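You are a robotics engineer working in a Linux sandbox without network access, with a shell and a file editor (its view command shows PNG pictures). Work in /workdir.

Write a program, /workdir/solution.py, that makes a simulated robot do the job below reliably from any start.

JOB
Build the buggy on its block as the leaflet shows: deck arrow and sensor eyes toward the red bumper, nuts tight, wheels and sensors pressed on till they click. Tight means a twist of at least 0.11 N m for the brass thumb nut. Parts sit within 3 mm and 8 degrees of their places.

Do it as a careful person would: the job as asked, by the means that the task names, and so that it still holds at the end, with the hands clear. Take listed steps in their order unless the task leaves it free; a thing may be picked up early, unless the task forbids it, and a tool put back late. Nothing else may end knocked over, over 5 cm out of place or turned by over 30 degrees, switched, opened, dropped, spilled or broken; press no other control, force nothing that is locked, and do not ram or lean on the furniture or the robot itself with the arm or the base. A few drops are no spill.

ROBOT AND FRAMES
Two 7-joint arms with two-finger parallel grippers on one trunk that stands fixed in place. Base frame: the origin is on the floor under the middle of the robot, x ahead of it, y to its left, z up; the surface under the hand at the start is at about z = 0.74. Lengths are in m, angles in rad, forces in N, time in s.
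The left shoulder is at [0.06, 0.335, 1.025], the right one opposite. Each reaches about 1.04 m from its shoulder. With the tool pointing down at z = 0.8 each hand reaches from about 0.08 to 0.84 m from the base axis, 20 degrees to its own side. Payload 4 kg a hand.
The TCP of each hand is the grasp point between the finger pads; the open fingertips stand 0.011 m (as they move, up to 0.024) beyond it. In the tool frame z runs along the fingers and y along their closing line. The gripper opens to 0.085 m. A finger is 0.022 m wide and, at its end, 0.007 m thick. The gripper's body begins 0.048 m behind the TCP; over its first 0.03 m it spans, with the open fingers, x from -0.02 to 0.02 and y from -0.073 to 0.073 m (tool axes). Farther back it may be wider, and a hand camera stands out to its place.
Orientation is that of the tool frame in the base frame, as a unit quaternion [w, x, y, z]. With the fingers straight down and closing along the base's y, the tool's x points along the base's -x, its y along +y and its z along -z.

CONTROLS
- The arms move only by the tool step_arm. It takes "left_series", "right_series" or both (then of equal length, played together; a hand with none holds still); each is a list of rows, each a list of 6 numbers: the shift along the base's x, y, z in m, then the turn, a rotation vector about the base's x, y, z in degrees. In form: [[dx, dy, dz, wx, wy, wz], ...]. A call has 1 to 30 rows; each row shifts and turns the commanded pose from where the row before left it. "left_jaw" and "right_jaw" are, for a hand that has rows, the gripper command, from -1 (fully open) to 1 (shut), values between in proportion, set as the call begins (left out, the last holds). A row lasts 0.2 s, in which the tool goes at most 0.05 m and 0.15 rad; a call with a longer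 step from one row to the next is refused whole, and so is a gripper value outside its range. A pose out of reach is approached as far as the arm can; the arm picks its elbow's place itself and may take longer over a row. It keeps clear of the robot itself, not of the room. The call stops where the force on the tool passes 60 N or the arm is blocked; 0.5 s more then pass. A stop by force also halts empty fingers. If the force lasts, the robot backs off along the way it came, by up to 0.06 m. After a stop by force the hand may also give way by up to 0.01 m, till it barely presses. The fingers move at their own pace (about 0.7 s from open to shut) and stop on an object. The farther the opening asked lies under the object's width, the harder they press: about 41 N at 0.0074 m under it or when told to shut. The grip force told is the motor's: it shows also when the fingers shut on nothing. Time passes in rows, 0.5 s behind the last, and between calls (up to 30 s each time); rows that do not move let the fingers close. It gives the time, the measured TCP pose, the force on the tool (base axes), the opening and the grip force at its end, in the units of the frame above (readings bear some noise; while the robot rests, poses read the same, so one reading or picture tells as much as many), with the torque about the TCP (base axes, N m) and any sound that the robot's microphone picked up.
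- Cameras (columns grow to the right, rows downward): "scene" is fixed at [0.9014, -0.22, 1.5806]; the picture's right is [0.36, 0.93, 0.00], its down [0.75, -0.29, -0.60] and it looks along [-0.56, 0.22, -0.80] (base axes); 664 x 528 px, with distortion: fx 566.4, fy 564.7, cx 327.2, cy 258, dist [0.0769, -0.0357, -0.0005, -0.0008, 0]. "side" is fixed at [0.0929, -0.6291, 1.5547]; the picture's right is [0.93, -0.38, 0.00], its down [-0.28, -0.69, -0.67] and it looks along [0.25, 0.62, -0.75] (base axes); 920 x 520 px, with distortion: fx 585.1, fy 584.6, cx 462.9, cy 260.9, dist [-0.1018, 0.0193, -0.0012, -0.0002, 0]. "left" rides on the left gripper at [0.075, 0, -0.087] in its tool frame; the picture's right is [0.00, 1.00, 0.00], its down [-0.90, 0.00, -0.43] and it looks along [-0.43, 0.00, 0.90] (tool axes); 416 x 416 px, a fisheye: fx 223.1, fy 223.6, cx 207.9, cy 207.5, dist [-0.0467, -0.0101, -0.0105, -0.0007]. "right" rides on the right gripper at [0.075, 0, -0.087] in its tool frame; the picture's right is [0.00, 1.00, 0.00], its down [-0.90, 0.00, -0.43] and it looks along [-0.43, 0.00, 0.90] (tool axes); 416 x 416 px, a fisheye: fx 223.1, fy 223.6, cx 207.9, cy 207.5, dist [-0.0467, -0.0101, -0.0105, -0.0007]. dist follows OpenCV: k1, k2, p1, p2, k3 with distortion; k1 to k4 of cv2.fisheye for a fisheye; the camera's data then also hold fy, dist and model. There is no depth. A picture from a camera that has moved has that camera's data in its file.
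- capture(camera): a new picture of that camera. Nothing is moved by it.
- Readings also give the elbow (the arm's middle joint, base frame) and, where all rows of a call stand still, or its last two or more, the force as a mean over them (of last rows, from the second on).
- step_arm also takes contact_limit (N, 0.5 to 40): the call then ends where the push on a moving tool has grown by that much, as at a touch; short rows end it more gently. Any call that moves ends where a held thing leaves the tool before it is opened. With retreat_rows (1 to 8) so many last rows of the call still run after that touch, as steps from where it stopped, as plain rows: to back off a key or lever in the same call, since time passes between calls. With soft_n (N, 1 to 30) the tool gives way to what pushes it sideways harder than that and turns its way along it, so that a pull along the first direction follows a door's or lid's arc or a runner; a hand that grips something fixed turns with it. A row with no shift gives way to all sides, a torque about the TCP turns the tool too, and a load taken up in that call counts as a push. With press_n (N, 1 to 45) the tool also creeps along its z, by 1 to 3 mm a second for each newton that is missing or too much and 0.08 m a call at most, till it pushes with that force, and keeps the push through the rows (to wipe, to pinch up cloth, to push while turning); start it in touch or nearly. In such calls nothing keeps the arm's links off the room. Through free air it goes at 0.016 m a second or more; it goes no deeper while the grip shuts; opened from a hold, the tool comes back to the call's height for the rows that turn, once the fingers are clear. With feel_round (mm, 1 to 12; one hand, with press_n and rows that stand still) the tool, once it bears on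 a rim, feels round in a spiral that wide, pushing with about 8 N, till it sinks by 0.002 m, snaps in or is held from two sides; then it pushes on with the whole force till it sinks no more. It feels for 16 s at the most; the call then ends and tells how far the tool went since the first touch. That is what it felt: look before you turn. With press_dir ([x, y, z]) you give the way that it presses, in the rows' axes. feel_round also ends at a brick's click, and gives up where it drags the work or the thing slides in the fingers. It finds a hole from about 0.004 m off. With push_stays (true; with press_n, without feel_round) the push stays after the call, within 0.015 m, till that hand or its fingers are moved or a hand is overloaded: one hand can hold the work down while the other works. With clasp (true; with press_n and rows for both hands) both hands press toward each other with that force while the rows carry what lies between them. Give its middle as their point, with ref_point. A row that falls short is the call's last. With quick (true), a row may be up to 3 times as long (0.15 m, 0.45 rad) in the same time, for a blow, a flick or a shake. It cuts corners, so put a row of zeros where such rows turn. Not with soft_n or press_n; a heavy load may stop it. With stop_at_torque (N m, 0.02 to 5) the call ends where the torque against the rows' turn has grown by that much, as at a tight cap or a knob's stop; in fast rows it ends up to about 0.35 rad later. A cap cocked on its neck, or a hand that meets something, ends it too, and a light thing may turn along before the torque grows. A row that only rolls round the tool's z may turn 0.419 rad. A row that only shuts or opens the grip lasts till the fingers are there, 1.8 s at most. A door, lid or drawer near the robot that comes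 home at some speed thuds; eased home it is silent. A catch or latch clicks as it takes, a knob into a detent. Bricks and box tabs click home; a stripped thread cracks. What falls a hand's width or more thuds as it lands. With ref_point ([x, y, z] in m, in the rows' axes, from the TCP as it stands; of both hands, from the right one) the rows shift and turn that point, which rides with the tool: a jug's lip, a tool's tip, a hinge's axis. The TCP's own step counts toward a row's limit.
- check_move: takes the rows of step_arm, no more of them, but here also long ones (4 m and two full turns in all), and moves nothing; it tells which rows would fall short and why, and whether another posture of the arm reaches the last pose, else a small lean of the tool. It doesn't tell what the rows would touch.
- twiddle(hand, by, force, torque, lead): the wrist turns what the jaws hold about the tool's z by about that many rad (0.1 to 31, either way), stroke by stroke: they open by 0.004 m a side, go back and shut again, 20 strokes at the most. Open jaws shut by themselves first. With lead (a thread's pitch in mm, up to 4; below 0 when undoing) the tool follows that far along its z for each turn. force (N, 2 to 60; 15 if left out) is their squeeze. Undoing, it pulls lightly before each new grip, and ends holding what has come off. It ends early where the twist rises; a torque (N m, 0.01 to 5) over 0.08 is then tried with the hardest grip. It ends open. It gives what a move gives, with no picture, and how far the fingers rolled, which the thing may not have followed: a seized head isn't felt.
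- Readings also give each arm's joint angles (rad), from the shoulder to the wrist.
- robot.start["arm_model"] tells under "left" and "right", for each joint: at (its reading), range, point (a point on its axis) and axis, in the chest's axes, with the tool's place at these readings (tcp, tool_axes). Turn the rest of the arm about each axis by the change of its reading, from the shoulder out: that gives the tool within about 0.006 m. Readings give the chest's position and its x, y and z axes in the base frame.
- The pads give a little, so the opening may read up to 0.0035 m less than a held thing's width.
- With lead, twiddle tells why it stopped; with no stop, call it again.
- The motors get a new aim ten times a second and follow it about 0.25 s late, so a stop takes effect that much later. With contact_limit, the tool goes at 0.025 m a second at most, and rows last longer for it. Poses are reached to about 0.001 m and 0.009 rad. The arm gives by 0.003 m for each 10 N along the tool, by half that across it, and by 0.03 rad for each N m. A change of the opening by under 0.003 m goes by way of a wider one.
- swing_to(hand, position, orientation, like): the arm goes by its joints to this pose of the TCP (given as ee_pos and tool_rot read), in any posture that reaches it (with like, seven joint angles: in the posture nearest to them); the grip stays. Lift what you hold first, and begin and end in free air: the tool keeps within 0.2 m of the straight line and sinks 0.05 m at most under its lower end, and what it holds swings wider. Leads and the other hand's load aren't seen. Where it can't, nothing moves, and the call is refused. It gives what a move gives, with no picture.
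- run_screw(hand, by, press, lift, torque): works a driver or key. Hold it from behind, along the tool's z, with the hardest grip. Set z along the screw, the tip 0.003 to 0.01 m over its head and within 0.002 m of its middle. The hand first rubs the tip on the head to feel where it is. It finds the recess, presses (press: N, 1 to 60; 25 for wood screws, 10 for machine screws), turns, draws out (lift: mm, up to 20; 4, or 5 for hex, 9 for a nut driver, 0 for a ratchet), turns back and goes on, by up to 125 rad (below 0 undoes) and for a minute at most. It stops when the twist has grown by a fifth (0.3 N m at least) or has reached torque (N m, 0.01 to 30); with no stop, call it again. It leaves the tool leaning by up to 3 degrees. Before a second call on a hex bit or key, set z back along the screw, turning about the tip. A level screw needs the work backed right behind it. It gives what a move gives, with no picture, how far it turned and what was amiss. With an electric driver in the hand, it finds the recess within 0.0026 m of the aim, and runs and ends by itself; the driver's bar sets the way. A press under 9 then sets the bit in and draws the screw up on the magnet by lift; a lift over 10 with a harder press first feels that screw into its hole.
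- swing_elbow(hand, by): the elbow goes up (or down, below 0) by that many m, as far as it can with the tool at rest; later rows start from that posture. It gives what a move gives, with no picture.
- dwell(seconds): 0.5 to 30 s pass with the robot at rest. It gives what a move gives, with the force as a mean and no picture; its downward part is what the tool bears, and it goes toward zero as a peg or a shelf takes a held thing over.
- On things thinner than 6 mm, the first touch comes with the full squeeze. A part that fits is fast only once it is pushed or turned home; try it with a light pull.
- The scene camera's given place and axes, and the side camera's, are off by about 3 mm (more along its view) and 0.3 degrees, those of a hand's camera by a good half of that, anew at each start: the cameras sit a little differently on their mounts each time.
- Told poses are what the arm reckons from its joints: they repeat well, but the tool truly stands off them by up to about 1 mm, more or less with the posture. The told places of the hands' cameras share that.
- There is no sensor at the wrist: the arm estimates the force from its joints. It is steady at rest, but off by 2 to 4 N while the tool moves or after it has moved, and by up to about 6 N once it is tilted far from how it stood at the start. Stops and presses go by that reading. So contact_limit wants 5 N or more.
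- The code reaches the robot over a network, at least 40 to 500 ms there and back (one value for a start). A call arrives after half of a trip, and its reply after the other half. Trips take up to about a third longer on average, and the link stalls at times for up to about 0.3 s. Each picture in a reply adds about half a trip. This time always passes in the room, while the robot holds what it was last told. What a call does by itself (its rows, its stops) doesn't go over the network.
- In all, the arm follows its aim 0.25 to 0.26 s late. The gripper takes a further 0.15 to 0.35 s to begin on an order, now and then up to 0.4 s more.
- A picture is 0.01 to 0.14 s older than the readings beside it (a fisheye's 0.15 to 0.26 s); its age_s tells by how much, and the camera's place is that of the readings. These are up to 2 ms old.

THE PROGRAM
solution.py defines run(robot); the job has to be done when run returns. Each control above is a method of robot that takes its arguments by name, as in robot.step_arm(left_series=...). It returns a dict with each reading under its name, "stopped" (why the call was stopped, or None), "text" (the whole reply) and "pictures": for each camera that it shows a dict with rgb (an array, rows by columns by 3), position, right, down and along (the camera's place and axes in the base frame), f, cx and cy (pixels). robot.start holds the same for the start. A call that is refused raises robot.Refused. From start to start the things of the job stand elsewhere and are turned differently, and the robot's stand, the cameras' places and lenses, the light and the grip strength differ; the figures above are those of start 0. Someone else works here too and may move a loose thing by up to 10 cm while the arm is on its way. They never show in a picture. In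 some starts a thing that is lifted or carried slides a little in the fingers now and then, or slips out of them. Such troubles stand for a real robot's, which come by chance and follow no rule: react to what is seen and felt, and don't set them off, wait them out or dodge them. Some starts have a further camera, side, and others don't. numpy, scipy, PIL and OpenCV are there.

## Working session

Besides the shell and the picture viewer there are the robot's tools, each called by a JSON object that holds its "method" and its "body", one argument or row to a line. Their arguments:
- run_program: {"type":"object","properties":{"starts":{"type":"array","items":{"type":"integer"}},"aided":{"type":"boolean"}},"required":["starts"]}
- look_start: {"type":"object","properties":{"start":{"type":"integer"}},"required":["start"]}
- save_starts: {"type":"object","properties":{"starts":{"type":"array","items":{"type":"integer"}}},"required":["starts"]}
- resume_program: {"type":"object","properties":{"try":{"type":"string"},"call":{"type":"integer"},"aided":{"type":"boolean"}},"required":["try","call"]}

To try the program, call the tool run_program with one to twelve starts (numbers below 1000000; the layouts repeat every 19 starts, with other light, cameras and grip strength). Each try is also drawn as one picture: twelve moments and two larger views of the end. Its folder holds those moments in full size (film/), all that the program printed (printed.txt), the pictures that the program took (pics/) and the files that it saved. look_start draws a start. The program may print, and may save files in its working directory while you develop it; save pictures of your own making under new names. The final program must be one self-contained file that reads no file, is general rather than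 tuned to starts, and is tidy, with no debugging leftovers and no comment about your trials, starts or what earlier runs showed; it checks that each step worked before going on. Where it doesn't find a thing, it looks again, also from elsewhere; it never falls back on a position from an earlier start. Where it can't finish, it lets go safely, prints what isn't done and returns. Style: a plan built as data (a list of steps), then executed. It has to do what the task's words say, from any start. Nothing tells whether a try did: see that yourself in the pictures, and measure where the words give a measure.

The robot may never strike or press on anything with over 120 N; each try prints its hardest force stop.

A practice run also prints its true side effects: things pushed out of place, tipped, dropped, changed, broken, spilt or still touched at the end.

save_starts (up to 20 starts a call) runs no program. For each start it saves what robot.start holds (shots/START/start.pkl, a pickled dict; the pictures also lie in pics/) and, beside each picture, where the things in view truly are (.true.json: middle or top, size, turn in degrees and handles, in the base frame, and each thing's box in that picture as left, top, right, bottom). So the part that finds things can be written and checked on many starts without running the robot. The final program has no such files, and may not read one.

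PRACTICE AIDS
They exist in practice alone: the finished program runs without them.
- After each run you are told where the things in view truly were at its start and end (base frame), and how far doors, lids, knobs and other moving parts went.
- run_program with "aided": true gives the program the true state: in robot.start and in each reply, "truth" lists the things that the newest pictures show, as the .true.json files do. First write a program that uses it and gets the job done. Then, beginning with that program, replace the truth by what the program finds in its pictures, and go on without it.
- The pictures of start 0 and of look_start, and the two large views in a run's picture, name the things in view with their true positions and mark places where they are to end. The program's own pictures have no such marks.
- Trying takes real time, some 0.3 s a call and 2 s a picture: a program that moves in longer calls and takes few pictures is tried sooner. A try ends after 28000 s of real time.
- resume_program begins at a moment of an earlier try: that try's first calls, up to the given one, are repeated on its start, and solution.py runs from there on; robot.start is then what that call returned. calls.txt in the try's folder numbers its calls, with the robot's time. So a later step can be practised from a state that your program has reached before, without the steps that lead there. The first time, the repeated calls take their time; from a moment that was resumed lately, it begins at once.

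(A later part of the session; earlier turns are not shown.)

```bash
cd /workdir && cat src/30_hand.py src/40_bench.py
```

```text
# ---------------------------------------------------------------- moving

STILL = [0.0] * 6
UPPER_ARM, FOREARM, WRIST_TO_TCP = 0.421, 0.314, 0.31
CAMERA_PLACE = np.array([0.075, 0, -0.0875])
ELBOW_UP = [0, 0.26, 0, 1.66, 0, 1.22, 0]
FAST, SLOW, CREEP = 45 * MM, 15 * MM, 2 * MM      # lengths of a row


class Trouble(Exception):
    """A step didn't work; it may work when tried anew."""


class Lost(Trouble):
    """A part isn't where it should be; it is likely near the point."""

    def __init__(self, message, point):
        super().__init__(message)
        self.point = point


def tool_rotation(yaw, lean=(0, 0, 0)):
    """Fingers down, turned by yaw degrees, then leant by a rotation vector in degrees."""
    return Rotation.from_rotvec(np.radians(lean)).as_matrix() @ turn(Z, yaw) @ DOWN


def yaw_and_lean(rotation):
    lean = swing(-Z, rotation[:, 2])
    return yaw_of(lean.T @ rotation @ DOWN), np.degrees(rotvec(lean))


def as_row(step):
    return [*map(float, step[:3]), *map(float, np.degrees(step[3:]))]


class Hand:
    """One arm with its gripper and camera."""

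    def __init__(self, robot, name):
        self.robot, self.name, self.reading = robot, name, robot.start
        self.side = 1 if name == "left" else -1
        model = robot.start["arm_model"][name]
        self.shoulder = np.array(robot.start["chest position"]) + model["point"][1]
        self.roll_sign = -np.sign(np.dot(model["axis"][6], np.array(model["tool_axes"])[:, 2]))
        self.aim = self.tool
        self.mount, self.balance = np.eye(4), np.ones(3, np.float32)
        self.misplacings = []   # how far the camera's told places were from those that follow from the tool's
        self.load = None        # the part that it holds, with its frame in that of the tool
        self.load_width = 0.0
        self.clicked = False    # whether a snap has sounded, with no pop after it
        self.parked = False
        self.refused = []       # poses that turned out not to work

    @property
    def tool(self):
        w, x, y, z = self.reading[self.name + "_tool_rot"]
        return pose(self.reading[self.name + "_ee_pos"], Rotation.from_quat([x, y, z, w]).as_matrix())

    @property
    def opening(self):
        return self.reading[self.name + "_grip_width"]

    @property
    def force(self):
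        return np.array(self.reading[self.name + "_ft_force"])

    @property
    def joints(self):
        return np.array(self.reading[self.name + "_joint angles"])

    def solids(self):
        """The gripper and its load in the tool frame."""
        return gripper(self.opening) + (self.load.solids if self.load else [])

    def posture(self, tools):
        """With the elbow up: the wrist's distance from the shoulder, its bend, and its roll from mid-range."""
        to_wrist = tools[..., :3, 3] - WRIST_TO_TCP * tools[..., :3, 2] - self.shoulder
        span, way = np.linalg.norm(to_wrist, axis=-1), unit(to_wrist)
        along = np.clip((span ** 2 + FOREARM ** 2 - UPPER_ARM ** 2) / (2 * span * FOREARM), -1, 1)[..., None]
        forearm = along * way - np.sqrt(1 - along ** 2) * unit(Z - way * way[..., 2:])
        x, y, z = np.einsum("...i,...ij->j...", forearm, tools[..., :3, :3])
        return span, np.degrees(np.arctan2(np.hypot(x, y), z)), np.degrees(np.arctan2(y, x))

    def strain(self, tools):
        """How awkward poses are for the arm: 0 is easy, and from 10 on they are likely out of reach."""
        span, bend, roll = self.posture(tools)
        lean = np.degrees(np.arccos(np.clip(-tools[..., 2, 2], -1, 1)))
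        strain = (10 * ramp(span, 0.33, 0.245) ** 2 + 10 * ramp(span, 0.62, 0.728) ** 2 + 10 * ramp(bend, 90, 118) ** 2
                  + 5 * ramp(bend, 30, 5) ** 2 + 10 * ramp(np.abs(roll), 110, 185) ** 2 + (roll / 180) ** 2
                  + (lean / 30) ** 2 + 50 * ((lean > 63) | (span > 0.735) | (span < 0.23) | (bend > 122)))
        for refused in self.refused:
            strain += 20 * ((np.linalg.norm(tools[..., :3, 3] - refused[:3, 3], axis=-1) < 0.07)
                            & ((tools[..., :3, :3] * refused[:3, :3]).sum((-1, -2)) > 2.85))
        return strain

    def route(self, waypoints):
        """Poses close together through the waypoints, with the wrist rolling the way that its range allows."""
        here, roll = self.aim, np.degrees(self.roll_sign * self.joints[6])
        poses = [here]
        for goal, step in waypoints:
            (yaw, lean), (goal_yaw, goal_lean) = yaw_and_lean(here[:3, :3]), yaw_and_lean(goal[:3, :3])
            by, goal_roll = wrapped(goal_yaw - yaw), self.posture(goal)[2]
            if abs(by) > 20 or distance(goal, here) > 0.1:
                by += 360 * np.round((goal_roll - roll - by) / 360)
                roll = goal_roll
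            count = max(distance(goal, here) / step, (abs(by) + np.linalg.norm(goal_lean - lean)) / 8.2)
            count = int(np.ceil(count + 1e-6))
            for k in np.arange(1, count + 1) / count:
                poses.append(pose(here[:3, 3] + k * (goal[:3, 3] - here[:3, 3]),
                                  tool_rotation(yaw + k * by, lean + k * (goal_lean - lean))))
            here = goal
        return poses

    @staticmethod
    def rows(poses):
        return [as_row(difference(after, before)) for before, after in zip(poses, poses[1:])]

    def can_follow(self, *goals):
        """Asks the robot whether the arm gets through these poses."""
        poses = self.route([(goal, FAST) for goal in goals])
        picks = np.unique(np.linspace(0, len(poses) - 1, 30).round().astype(int))
        try:
            reply = self.robot.check_move(**{self.name + "_series": self.rows([poses[i] for i in picks])})
        except self.robot.Refused:
            return False
        return "fall short" not in reply["text"]

    def call(self, control, **arguments):
        self.parked = False
        self.reading = getattr(self.robot, control)(**arguments)
        for sound in re.findall(r"snap|click|pop", "".join(re.findall(r"heard:.*", self.reading["text"]))):
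            self.clicked = sound != "pop"
        if self.load and self.opening < self.load_width - 4 * MM:
            lost, self.load, self.aim = self.load, None, self.tool
            raise Lost(f"the {lost.kind.name} slipped out of the fingers", carry(self.tool, lost.middle))
        return self.reading

    def play(self, rows, opening=None, **options):
        """Runs rows, and tells whether they ran to their end."""
        if opening is not None:
            options[self.name + "_jaw"] = float(np.clip(1 - 2 * opening / FULL_OPENING, -1, 1))
        for first in range(0, len(rows), 30):
            self.call("step_arm", **{self.name + "_series": rows[first:first + 30]}, **options)
            for row in rows[first:first + 30]:
                self.aim = nudged(self.aim, np.r_[row[:3], np.radians(row[3:])])
            off = difference(self.tool, self.aim)
            astray = np.linalg.norm(off[:3]) > 4 * MM or np.linalg.norm(off[3:]) > 0.04
            if self.reading["stopped"] or astray or "press_n" in options:
                self.aim = self.tool
            if self.reading["stopped"] or astray:
                return False
        return True

    def move(self, *waypoints, opening=None, rest=0, **options):
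        """Goes through waypoints, each a pose and the length of a row on the way to it."""
        arrived = self.play(self.rows(self.route(waypoints)) + [STILL] * rest, opening, **options)
        if not options:
            self.aim = nudged(self.aim, 0.4 * difference(self.tool, self.aim))
        return arrived

    def shift(self, by, step, **options):
        return self.move((shifted(self.aim, by), step), **options)

    def set_opening(self, opening):
        self.play([STILL], opening)

    def touch(self, goal, step=CREEP, limit=6):
        """Goes toward a pose till it meets something, and tells whether it did."""
        return not self.move((goal, step), contact_limit=limit)

    def roll(self, degrees, **options):
        """Turns clockwise about the fingers, as a screw is tightened."""
        count = int(abs(degrees) // 20) + 1
        return self.play([[0.0, 0.0, 0.0, *map(float, self.aim[:3, 2] * degrees / count)]] * count, **options)

    def unfold(self, goal):
        """Goes to a pose in free air by the joints, which brings the elbow back up."""
        x, y, z, w = Rotation.from_matrix(goal[:3, :3]).as_quat()
        try:
            self.call("swing_to", hand=self.name, position=goal[:3, 3].tolist(), orientation=[w, x, y, z], like=ELBOW_UP)
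        except self.robot.Refused:
            return
        self.aim = goal if distance(goal, self.tool) < 4 * MM else self.tool

    def look(self, hiders=()):
        picture = self.robot.capture(camera=self.name)["pictures"][self.name]
        self.misplacings.append(picture["position"] - carry(self.tool, CAMERA_PLACE))
        picture = {**picture, "position": picture["position"] - np.mean(self.misplacings, 0)}
        view = View(picture, self.mount, placed(gripper(self.opening)[:-2], self.tool) + list(hiders))
        view.balance = self.balance
        return view


# ---------------------------------------------------------------- what lies where

TABLE_HEIGHT = 0.74
# How far a fit may move a part from its guess: in mm along x, y and z, and in degrees about them.
LYING, LEANING, FREE = (3, 3, 0.05, 0.05, 0.05, 8), (3, 3, 0.5, 2, 2, 8), (4, 4, 4, 12, 12, 12)
PLAIN, FOUND = 0.62, 0.52     # the ratings from which a part counts as seen from afar, and from close by
ALIKE = [NEUTRAL, ("blue", "navy"), ("yellow", "brass", "wood"), ("red", "pink")]


@dataclass(eq=False)
class Part:
    kind: Kind
    frame: np.ndarray

    @property
    def solids(self):
        return placed(self.kind.solids, self.frame)

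    @property
    def middle(self):
        return carry(self.frame, self.kind.middle)


def nearest_views(views, point, count):
    """The views that show a point best: from near, and not at the rim of the picture."""
    def poorness(view):
        return np.linalg.norm(point - view.eye) * (1 + ramp(angle_between(point - view.eye, view.frame[:3, 2]), 38, 52))

    return sorted((view for view in views if view.shows(point[None])[0]), key=poorness)[:count]


def level_grid(low, high, step, height):
    xs, ys = np.meshgrid(np.arange(low[0], high[0], step), np.arange(low[1], high[1], step), indexing="ij")
    return np.stack([xs, ys, np.full(xs.shape, height)], -1)


def evidence(views, colours, points, known=()):
    """How much each point of a grid has these colours, over the views in which nothing known accounts for that."""
    flat = points.reshape(-1, 3)
    alike = set(colours).union(*(group for group in ALIKE if set(group) & set(colours)))
    misleading = [solid.grown(3 * MM) for solid in known if solid.colour in alike]
    total, weights = np.zeros(len(flat)), np.full(len(flat), 1 / 0.45 ** 3)
    for view in views:
        ranges = np.linalg.norm(flat - view.eye, axis=1)
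        seen = np.flatnonzero(ranges < 2 * (view.eye[2] - flat[:, 2]))
        seen = seen[view.behind(known).shows(flat[seen])]
        seen = seen[first_hit(misleading, view.eye, unit(flat[seen] - view.eye))[1] < 0]
        total[seen] += sample(view.likeness(colours), view.project(points)).ravel()[seen] / ranges[seen] ** 3
        weights[seen] += 1 / ranges[seen] ** 3
    return (total / weights).reshape(points.shape[:2]).astype(np.float32)


def find_chassis(views):
    """The frame of the chassis, with x toward its red bumper; None if the views don't show it."""
    points = level_grid((0.15, -0.6), (0.85, 0.6), 5 * MM, TABLE_HEIGHT + 35 * MM)
    blue = cv2.GaussianBlur(evidence(views, ("blue",), points), (0, 0), 7)
    point = points[np.unravel_index(blue.argmax(), blue.shape)]
    views = nearest_views(views, point, 2)
    rough, _ = max((slide(views, CHASSIS, "blue", pose(point, turn(Z, yaw)), 40, 3) for yaw in range(0, 180, 5)),
                   key=lambda pair: pair[1])
    ends = [fit(views, CHASSIS, "blue", rough @ pose(rotation=turn(Z, yaw)), (5, 5, 0.05, 0.05, 0.05, 3), 4) for yaw in (0, 180)]
    best = max(ends, key=lambda end: cover(views, CHASSIS[1:2], ("red",), end.frame))
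    return best.frame if best.support > 0.3 else None


class Bench:
    """The mat, the leaflet, the buggy so far and the loose parts."""

    def __init__(self, chassis):
        self.chassis = chassis
        self.mat = chassis @ inverse(BLOCK)
        self.leaflet = []
        self.mounted = {}       # for each step its part, with its frame in that of the chassis
        self.loose = []

    @property
    def table_height(self):
        return self.mat[2, 3] - 8 * MM

    def floors(self):
        return placed(MAT, self.mat) + [Solid(pose((0.5, 0, self.table_height - 0.05)), np.array([1, 1, 0.05]), False)]

    def mat_rim(self):
        points = carry(self.mat, MAT[0].edges(Z, 3 * MM)[0])
        return points[points[:, 2] > self.mat[2, 3] - 0.1 * MM] - MM * Z

    def buggy(self, without=None):
        """Its solids in the frame of the chassis."""
        return CHASSIS + [solid for part in self.mounted.values() if part is not without for solid in part.solids]

    def solids(self, *without):
        loose = [solid for part in self.loose if part not in without for solid in part.solids]
        return placed(HOLDERS, self.mat) + self.leaflet + placed(self.buggy(*without[:1]), self.chassis) + loose

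    def seat(self, step):
        """Where a step's part belongs, given how the part that carries it sits."""
        if step.on is None:
            return self.chassis @ step.seat
        return self.chassis @ self.mounted[step.on].frame @ inverse(step.on.seat) @ step.seat

    def way(self, step):
        return self.chassis[:3, :3] @ step.way

    def ground(self, points):
        """The height of the mat, the table, the deck's rails or the buggy's top plate under each point."""
        plates = [CHASSIS[0]] + [part.solids[0] for part in self.mounted.values() if part.kind.name == "deck"]
        eye, flat = np.array([0.5, 0, 100.0]), points.reshape(-1, 3)
        rays = unit(flat - eye)
        depth = first_hit(placed(plates, self.chassis) + placed(RAILS, self.mat) + self.floors(), eye, rays)[0]
        return (eye[2] + depth * rays[:, 2]).reshape(points.shape[:-1])

    def lying(self, kind, point, rotation):
        """The frame of a part that lies flat, turned like this, on what is under it at the point."""
        frame = pose(point - rotation @ kind.middle, rotation)
        skin = carry(frame, kind.skin)
        return shifted(frame, Z * (self.ground(point + 0.6 * (skin[::7] - point)).max() - skin[:, 2].min()))

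    def bridging(self, kind, point, rotation):
        """Its frames, one for each near edge of the mat, if it has tipped over that edge onto the table."""
        frames, local = [], carry(inverse(self.mat), point)
        for axis in (0, 1):
            if -0.3 * kind.size < abs(local[axis]) - MAT[0].half[axis] < kind.size:
                edge, options = np.cross(Z, self.mat[:3, axis] * np.sign(local[axis])), []
                for tilt in range(6, 37, 3):
                    frame = pose(point - turn(edge, tilt) @ rotation @ kind.middle, turn(edge, tilt) @ rotation)
                    skin = carry(frame, kind.skin)
                    options.append(shifted(frame, Z * (self.ground(skin) - skin[:, 2]).max()))
                frames.append(min(options, key=lambda frame: carry(frame, kind.middle)[2]))
        return frames

    def sightings(self, kind, views, known):
        """Spots with the colour of a kind and about its size, the likeliest first."""
        step = max(2 * MM, kind.size / 12)
        eyes = np.array([view.eye for view in views])
        points = level_grid(eyes.min(0) - 0.25, eyes.max(0) + 0.25, step, self.table_height)
        points[..., 2] = self.ground(points) + min(0.4 * kind.size, 25 * MM) + 18 * MM * (kind.name == "scanner")
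        found = evidence(views, kind.colours[:1], points, known)
        inner, outer = (cv2.GaussianBlur(found, (0, 0), share * kind.size / step) for share in (0.4, 1.0))
        table = evidence(views, ("wood", "green", "blue", "orange"), points)
        merit = (inner - outer) * ramp(cv2.GaussianBlur(table, (0, 0), 1.5 * kind.size / step), 0.15, 0.3)
        peaks = np.argwhere((merit == cv2.dilate(merit, np.ones((7, 7)))) & (merit > 0.08))
        return [points[i, j] for i, j in sorted(peaks, key=lambda peak: -merit[tuple(peak)])]

    def refit(self, kind, frame, views, spread, reach, axes=np.eye(3)):
        """Fits a part near a frame, and rates the fit by its edges and its colours from 0 to about 1."""
        result = fit(views, kind.solids, kind.colours, frame, spread, reach, axes)
        suits = cover(views, kind.solids, kind.colours, result.frame) if result.support else 0
        return result.frame, np.sqrt(max(suits, 0) * result.support / 0.7)

    def identify(self, kind, point, views):
        """The frame in which a part best explains what the views show near a point, and its rating."""
        best, step = (None, 0.0), max(1.5, kind.size / MM / 10)
        for rank, rest in enumerate(kind.rests):
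            on_end = kind.is_round and abs(rest[2, 2]) > 0.999
            yaws = [0] if on_end else range(0, 360 if len(kind.turns) in (1, len(ROUND)) else 180, 15)
            guesses = [self.lying(kind, point, self.mat[:3, :3] @ turn(Z, yaw) @ rest) for yaw in yaws]
            slid = [slide(views, kind.solids, kind.colours, guess, 6 * step, step) for guess in guesses]
            for guess, _ in sorted(slid, key=lambda pair: -pair[1])[:2]:
                middle, rotation = carry(guess, kind.middle), guess[:3, :3]
                poses = [(self.lying(kind, middle, rotation), LYING, 0)]
                poses += [(frame, LEANING, 0.04) for frame in self.bridging(kind, middle, rotation)]
                for frame, spread, doubt in poses:
                    frame = slide(views, kind.solids, kind.colours, frame, 3 * step, step)[0]
                    frame, rating = self.refit(kind, frame, views, spread, 4)
                    best = max(best, (frame, rating - doubt - 0.08 * (rank >= kind.usual)), key=lambda pair: pair[1])
            if best[1] > 0.7 and rank + 1 >= kind.usual:
                break
        return best

    def scrutinise(self, kind, point, views):
        """Like identify, but for close views from several sides, which also tell of a part that lies askew."""
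        frame, rating = self.identify(kind, point, views)
        if frame is None:
            return frame, rating
        best, middle = (frame, rating + 0.06), carry(frame, kind.middle)
        for tilt, axis in [(0, X)] + [(tilt, axis) for tilt in (25, -25, 45, -45) for axis in frame[:3, :3].T if abs(axis[2]) < 0.8]:
            if tilt and best[1] > 0.75:
                break
            start = pose(middle, turn(axis, tilt)) @ shifted(frame, -middle)
            for plane in ((X, Y), (X, Z), (Y, Z)):
                start = slide(views, kind.solids, kind.colours, start, 8, 2, plane)[0]
            best = max(best, self.refit(kind, start, views, FREE, 8), key=lambda pair: pair[1])
        frame, rating = best
        if kind.mark:
            frame = max((frame, frame @ kind.flip), key=lambda way_round: blackness(views, kind.solids, kind.mark, way_round))
        return frame, rating

    def add(self, kind, frame):
        """Notes a loose part; a round one is taken to be spun so that its y lies level."""
        if kind.is_round:
            axis = frame[:3, 2] * (-1 if len(kind.turns) > len(ROUND) and frame[2, 2] < 0 else 1)
            level = unit(np.cross(Z, axis) if abs(axis[2]) < 0.99 else np.cross(axis, self.mat[:3, 0]))
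            frame = pose(frame[:3, 3], np.stack([np.cross(level, axis), level, axis], 1))
        self.loose.append(Part(kind, frame))

    def is_taken(self, point):
        """Whether a known loose part is there."""
        return any(solid.gap(point[None])[0] < 2 * MM for part in self.loose for solid in part.solids)

    def candidates(self, kind, views, count):
        """Frames with their ratings, the best first, in which the views may show so many more parts of a kind."""
        known, found = self.solids(), []
        hidden = [view.behind(known) for view in views]
        for point in self.sightings(kind, views, known)[:count + 8]:
            close = nearest_views(hidden, point + 3 * MM * Z, 3)
            if close and all(np.linalg.norm(point - carry(frame, kind.middle)) > kind.size for frame, rating in found if rating > 0.4):
                found.append(self.identify(kind, point, close))
            if sum(rating > PLAIN for _, rating in found) >= count:
                break
        return sorted((pair for pair in found if pair[1] > 0.1), key=lambda pair: -pair[1])

    def track(self, views):
        """Updates where the buggy stands, and tells whether the views agree with that."""
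        loose = [solid for part in self.loose for solid in part.solids]
        views, buggy, colours = [view.behind(loose) for view in views], self.buggy(), ("blue", "orange")
        result = fit(views, buggy, colours, self.chassis, (2, 2, 0.05, 0.05, 0.05, 1.5), 4)
        if result.count < 100:
            return True
        if result.support < 0.3:
            start, _ = max((slide(views, buggy, colours, self.chassis @ pose(rotation=turn(Z, yaw)), 30, 3) for yaw in range(-12, 13, 2)),
                           key=lambda pair: pair[1])
            result = max(result, fit(views, buggy, colours, start, (3, 3, 0.05, 0.05, 0.05, 2), 8), key=lambda option: option.support)
        if result.support > 0.2:
            self.chassis = pose((*result.frame[:2, 3], self.chassis[2, 3]), turn(Z, yaw_of(result.frame)))
        return result.support > 0.2

    def in_place(self, step, views):
        """The frame of a step's part on the chassis if the views show it in its seat, or else None."""
        kind, seat, others = KINDS[step.kind], self.seat(step), self.solids(self.mounted.get(step))
        views = [view.behind(others) for view in views]
        frame, rating = self.refit(kind, seat, views, (1.5, 1.5, 0.7, 1, 1, 1.5), 4)
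        frame = kind.alike(frame, seat)
        DEBUG("in place? " + step.title, difference(frame, seat), rating)
        if rating > 0.4 and within(frame, seat, 2.2, 1.5 if step.kind == "deck" else 5):
            return inverse(self.chassis) @ frame
        return None

    def free_spots(self, part, count):
        """Level spots with room for a part and the fingers, away from the buggy, the nearest first."""
        points = level_grid((0.28, -0.5), (0.62, 0.38), 0.02, self.mat[2, 3] + 4 * MM).reshape(-1, 3)
        room = np.min([solid.gap(points) for solid in self.solids(part)], axis=0) - part.kind.size
        to_rim = np.abs((np.abs(carry(inverse(self.mat), points)) - MAT[0].half)[:, :2].max(1)) - part.kind.size
        by_buggy = (np.abs(carry(inverse(self.chassis), points))[:, :2] < np.array([0.12, 0.11]) + part.kind.size).all(1)
        points = points[(room > 22 * MM) & (to_rim > 4 * MM) & ~by_buggy]
        return sorted(points, key=lambda point: np.linalg.norm(point - part.middle))[:3 * count:3]

    def find_leaflet(self, views):
        """Looks for the leaflet beyond the mat; its pictures of parts would mislead, and the hands must miss it."""
        start = self.mat[:3, 3] + [0.26, 0, -8 * MM]
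        rough, _ = max((slide(views, LEAFLET, "white", pose(start, turn(Z, yaw)), 300, 20) for yaw in range(-24, 25, 8)),
                       key=lambda pair: pair[1])
        close, merit = max((slide(views, LEAFLET, "white", rough @ pose(rotation=turn(Z, yaw)), 30, 6) for yaw in (-3, 0, 3)),
                           key=lambda pair: pair[1])
        if merit > 0.4:
            frame = fit(views, LEAFLET, "white", close, (10, 10, 0.5, 0.1, 0.1, 3), 8).frame
            self.leaflet = placed(LEAFLET + LEAFLET_STAND, frame)
        return merit


def DEBUG(*a):
    pass
```

```bash
cd /workdir && cat src/45_steps.py src/50_planning.py
```

```text
# ---------------------------------------------------------------- the plan

@dataclass(eq=False)
class Step:
    action: str                 # the method of the builder that does it
    title: str
    kind: str = None
    seat: np.ndarray = None     # where the part belongs, in the frame of the chassis
    depth: float = 0            # how many mm it goes from first meeting its seat till it is home
    way: tuple = (0, 0, -1)     # the way that it goes there
    on: "Step" = None           # the step that brought the part which it sits on, or works on
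    covers: list = field(default_factory=list)


CORNERS = [(a, b, f"{end} {side}") for a, end in zip(SIDES, ("front", "rear")) for b, side in zip(SIDES, ("left", "right"))]

LAY_BATTERY = Step("lay", "battery", "battery", pose_mm(0, 0, 9.5), 6)
LAY_MOTORS = [Step("lay", f"{name} motor", "motor", pose_mm(40.45 * a, 40.5 * b, 11, np.diag([a, b, a * b])), 6)
              for a, b, name in CORNERS]
LAY_SPACERS = [Step("lay", f"{name} spacer", "spacer", pose_mm(86 * a, 36 * b, 11.5), 31.5) for a, b, name in CORNERS]
LAY_DECK = Step("lay", "deck", "deck", pose_mm(0, 0, 27), 8.5)
START_NUTS = [Step("screw_on", f"{name} nut", "nut", pose_mm(86 * a, 36 * b, 32), 4.5) for a, b, name in CORNERS]
CLICK_WHEELS = [Step("click", f"{name} wheel", "wheel", pose_mm(61.55 * a, 68.5 * b, 11, turn(X, 90 * b)), 9.5, (0, -b, 0), motor)
                for (a, b, name), motor in zip(CORNERS, LAY_MOTORS)]
CLICK_SENSORS = [Step("click", "sonar", "sonar", pose_mm(78.3, 0, 34.8), 6.5, on=LAY_DECK),
                 Step("click", "scanner", "scanner", pose_mm(-18, 0, 53), 9, on=LAY_DECK)]

PLAN = [
    Step("prepare", "finding the kit"),
    LAY_BATTERY, *LAY_MOTORS, *LAY_SPACERS,
    Step("check", "check before the deck goes on", covers=[LAY_BATTERY, *LAY_MOTORS, *LAY_SPACERS]),
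    LAY_DECK,
    *[step for nut in START_NUTS for step in (nut, Step("tighten", f"tightening the {nut.title}", on=nut))],
    Step("centre", "setting the buggy straight for its wheels"),
    *CLICK_WHEELS,
    Step("centre", "setting the buggy straight on its block"),
    *CLICK_SENSORS,
    Step("check", "last check", covers=[*START_NUTS, *CLICK_WHEELS, *CLICK_SENSORS]),
]
SEARCH_ORDER = ("deck", "motor", "battery", "wheel", "scanner", "sonar", "nut", "spacer")


# ---------------------------------------------------------------- choosing grips and ways

HOVER = 45 * MM
RELEASE = 2.5 * MM      # how far each finger draws back from a part that it lets go
HEADROOM = 50 * MM      # over the table, for a hand that passes where something may have been put
HOLDING_SPOTS = [(-55, 0, 27), *[(x, 35 * b, 27) for x in (-55, 20, 55) for b in SIDES]]


class Room:
    """What a hand must keep clear of, between some places."""

    def __init__(self, bench, solids, *places):
        places = np.array([place[:3, 3] for place in places])
        skins = [solid.skin(max(3 * MM, solid.half.min() / 4)) for solid in solids if solid not in bench.leaflet]
        points = np.vstack(skins + [bench.mat_rim()])
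        self.points = points[((points > places.min(0) - 0.3) & (points < places.max(0) + 0.3)).all(1)]
        self.slabs = [floor.grown(-MM) for floor in bench.floors()] + [sheet.grown(12 * MM) for sheet in bench.leaflet]

    def gap(self, solids, frames):
        """How near a body comes to anything in any of its frames; all beyond 2 cm counts as that much."""
        points, gap = corners(solids), 0.02
        low, high = points.min(0) - gap, points.max(0) + gap
        for frame in frames:
            near = carry(inverse(frame), self.points)
            near = near[((near > low) & (near < high)).all(1)]
            gap = min(gap, *(slab.gap(carry(frame, points)).min() for slab in self.slabs),
                      *(solid.gap(near).min() for solid in solids if len(near)))
            if gap < 0:
                break
        return gap

    def crowding(self, solids, frames):
        gap = self.gap(solids, frames)
        return 10 * ramp(gap, 3 * MM, 0) ** 2 + 50 * (gap < 0)

    def placing_cost(self, width, entry):
        """What it costs a tool pose to bring a part of that width along an entry, let it go and leave."""
        shut, loose = gripper(width), gripper(width + 2 * RELEASE)

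        def cost(tool):
            leaving = self.crowding(loose, [tool, backed(tool, 15 * MM), backed(tool, HOVER)])
            return leaving if leaving > 50 else max(leaving, self.crowding(shut, [shifted(tool, -k * entry) for k in (0, 0.5, 1)]))

        return cost


def cheapest(options, costs, extra, bound):
    """The option with the least cost under a bound; the extra cost is only worked out where it could matter."""
    best = None
    for i in np.argsort(costs):
        if costs[i] >= bound:
            break
        cost = costs[i] + extra(options[i])
        if cost < bound:
            best, bound = options[i], cost
    return best, bound


def spun(kind, frames):
    """All frames that give a part the places and looks of these."""
    return np.concatenate([frame @ np.array([pose(rotation=spin) for spin in kind.turns]) for frame in frames])


@dataclass
class Transfer:
    hand: Hand
    part: Part
    grip: Grip
    margin: float       # between each open finger and the part
    pick: np.ndarray    # poses of the tool
    place: np.ndarray
    cost: float


def plan_transfer(bench, hands, part, goals, entry, grips, bound=25.0, without=None):
    """The easiest hand, grip and poses that take a part to one of the goals, along an entry; None if there is none."""
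    others = bench.solids(part, without)
    around, beside = (Room(bench, solids, part.frame) for solids in (others + part.solids, others))
    there = Room(bench, others, *goals)
    starts, ends, options = spun(part.kind, [part.frame]), spun(part.kind, goals), []
    for hand in hands:
        for grip in grips:
            picks, places = starts @ grip.tool, ends @ grip.tool
            pick_costs, place_costs = hand.strain(picks), hand.strain(places)
            own = grip.cost + 0.5 * hand.parked
            options.append((own + pick_costs.min() + place_costs.min(), own, hand, grip, picks, pick_costs, places, place_costs))

    best = None
    for least, own, hand, grip, picks, pick_costs, places, place_costs in sorted(options, key=lambda option: option[0])[:150]:
        if least >= bound - 0.3:
            break
        place, place_cost = cheapest(places, place_costs, there.placing_cost(grip.width, entry), bound - own - pick_costs.min())
        for margin, haste in ((5 * MM, 0), (3 * MM, 1.5)) if place is not None else ():
            shut, wide = gripper(grip.width), gripper(grip.width + 2 * margin)

            def at_pick(tool):
                cost = beside.crowding(shut, [tool])
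                return cost if cost > 50 else max(cost, around.crowding(wide, [tool, backed(tool, 15 * MM), backed(tool, HOVER)]))

            pick, pick_cost = cheapest(picks, pick_costs, at_pick, bound - own - place_cost - haste)
            if pick is not None:
                bound = own + place_cost + haste + pick_cost
                best = Transfer(hand, part, grip, margin, pick, place, bound)
    return best


def resting_frames(bench, part, rest):
    """The frames in which a part could be laid down one way up, on free spots near it."""
    yaws = [0] if part.kind.is_round and abs(rest[2, 2]) > 0.999 else range(0, 360, 30)
    return [bench.lying(part.kind, spot, bench.mat[:3, :3] @ turn(Z, yaw) @ rest) for spot in bench.free_spots(part, 2) for yaw in yaws]


def plan_set_down(bench, hand, origin):
    """The pose of the tool that lays its load down: where it came from if that will do, or else on a free spot."""
    part = Part(hand.load.kind, hand.tool @ hand.load.frame)
    for goals in ([origin] if origin is not None else [], *(resting_frames(bench, part, rest) for rest in part.kind.rests)):
        if goals:
            tools = spun(part.kind, goals) @ inverse(hand.load.frame)
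            tool, _ = cheapest(tools, hand.strain(tools), Room(bench, bench.solids(), *goals).placing_cost(hand.opening, -20 * MM * Z), 45)
            if tool is not None:
                return tool
    raise Trouble(f"there is nowhere to lay the {part.kind.name} down")


def easiest(hands, tools):
    """The hand and the one of these poses that suit each other best."""
    return min(((hand, tool) for hand in hands for tool in tools), key=lambda pair: pair[0].strain(pair[1]) + 0.5 * pair[0].parked)


def plan_looks(bench, hands, point, count, back):
    """A hand, and its poses for so many slanted views of a point from different sides, about so far back."""
    room, body, best = Room(bench, bench.solids(), pose(point)), gripper(FULL_OPENING), None
    for hand in hands:
        tools = []
        for yaw in range(0, 360, 20):
            options = [backed(pose(point, tool_rotation(yaw) @ turn(Y, lean)), back + more) for lean in (-20, 0, 20) for more in (0, 0.03)]
            tools += [tool for tool in options if hand.strain(tool) < 5 and room.gap(body, [tool]) > 10 * MM
                      and corners(placed(body[:2], tool))[:, 2].min() > bench.table_height + HEADROOM][:1]
        merit = len(tools) - 3 * hand.parked - sum(hand.strain(tool) for tool in tools) / 5
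        if tools and (best is None or merit > best[0]):
            best = merit, hand, sorted(tools, key=lambda tool: hand.posture(tool)[2])
    if best is None:
        return None, []
    _, hand, tools = best
    tools = [tools[round(k * (len(tools) - 1))] for k in (np.linspace(0.1, 0.9, count) if count > 1 else [0.5])]
    return hand, tools if hand.posture(hand.aim)[2] < 0 else tools[::-1]


def clear_way(bench, hand, goal, opening, extra):
    """Waypoints up, across and down to a goal, no higher than the hand and its load need to pass over everything."""
    room, body = Room(bench, bench.solids() + extra, hand.aim, goal), hand.solids() + gripper(opening)[:10]
    lowest = max(hand.aim[2, 3], goal[2, 3])
    if distance(hand.aim, goal) > 0.06:
        hanging = max(end[2, 3] - corners(placed(body, end))[:, 2].min() for end in (hand.aim, goal))
        lowest = max(lowest, bench.table_height + HEADROOM + hanging)
    for level in np.arange(lowest, 1.1, 15 * MM).tolist() + [1.1]:
        up, over = (shifted(end, (level - end[2, 3]) * Z) for end in (hand.aim, goal))
        if room.gap(body, hand.route([(up, 1), (over, 25 * MM)])[1:]) > 12 * MM:
            break
    return [up, over, goal]


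def plan_hold(bench, hand, worker, work):
    """The pose in which a hand's shut fingers bear on the deck, near the other hand's work but well clear of it."""
    body, tools = gripper(0), []
    for point in carry(bench.chassis, np.array(HOLDING_SPOTS) * MM):
        for yaw in range(0, 360, 45):
            for lean in (20, 32):
                for toward in (-35, 0, 35):
                    tool = backed(pose(point, tool_rotation(yaw, -hand.side * lean * turn(Z, toward)[:, 0])), fingertip(0))
                    tools.append(shifted(tool, Z * (point[2] - corners(placed(body[:2], tool))[:, 2].min())))
    tools = np.array(tools)
    wrists = tools[:, :3, 3] - WRIST_TO_TCP * tools[:, :3, 2]
    apart = hand.side * (wrists[:, 1] - backed(work[0], WRIST_TO_TCP)[1, 3])
    lever = np.abs((tools[:, :3, 3] - work[0][:3, 3]) @ bench.chassis[:3, 0])
    room = Room(bench, bench.solids(), bench.chassis)
    busy = Room(bench, [solid.grown(10 * MM) for tool in work for solid in placed(worker.solids(), tool)], bench.chassis)

    def crowding(tool):
        cost = 20 * ramp(busy.gap(body, [tool, backed(tool, HOVER)]), 20 * MM, 0) ** 2
        return cost if cost >= 20 else cost + room.crowding(body, [shifted(tool, 4 * MM * Z)])

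    tool, _ = cheapest(tools, hand.strain(tools) + 10 * ramp(apart, 0.25, 0.1) + lever / 0.05, crowding, 20)
    if tool is None:
        raise Trouble("no hand can hold the buggy down")
    return tool
```

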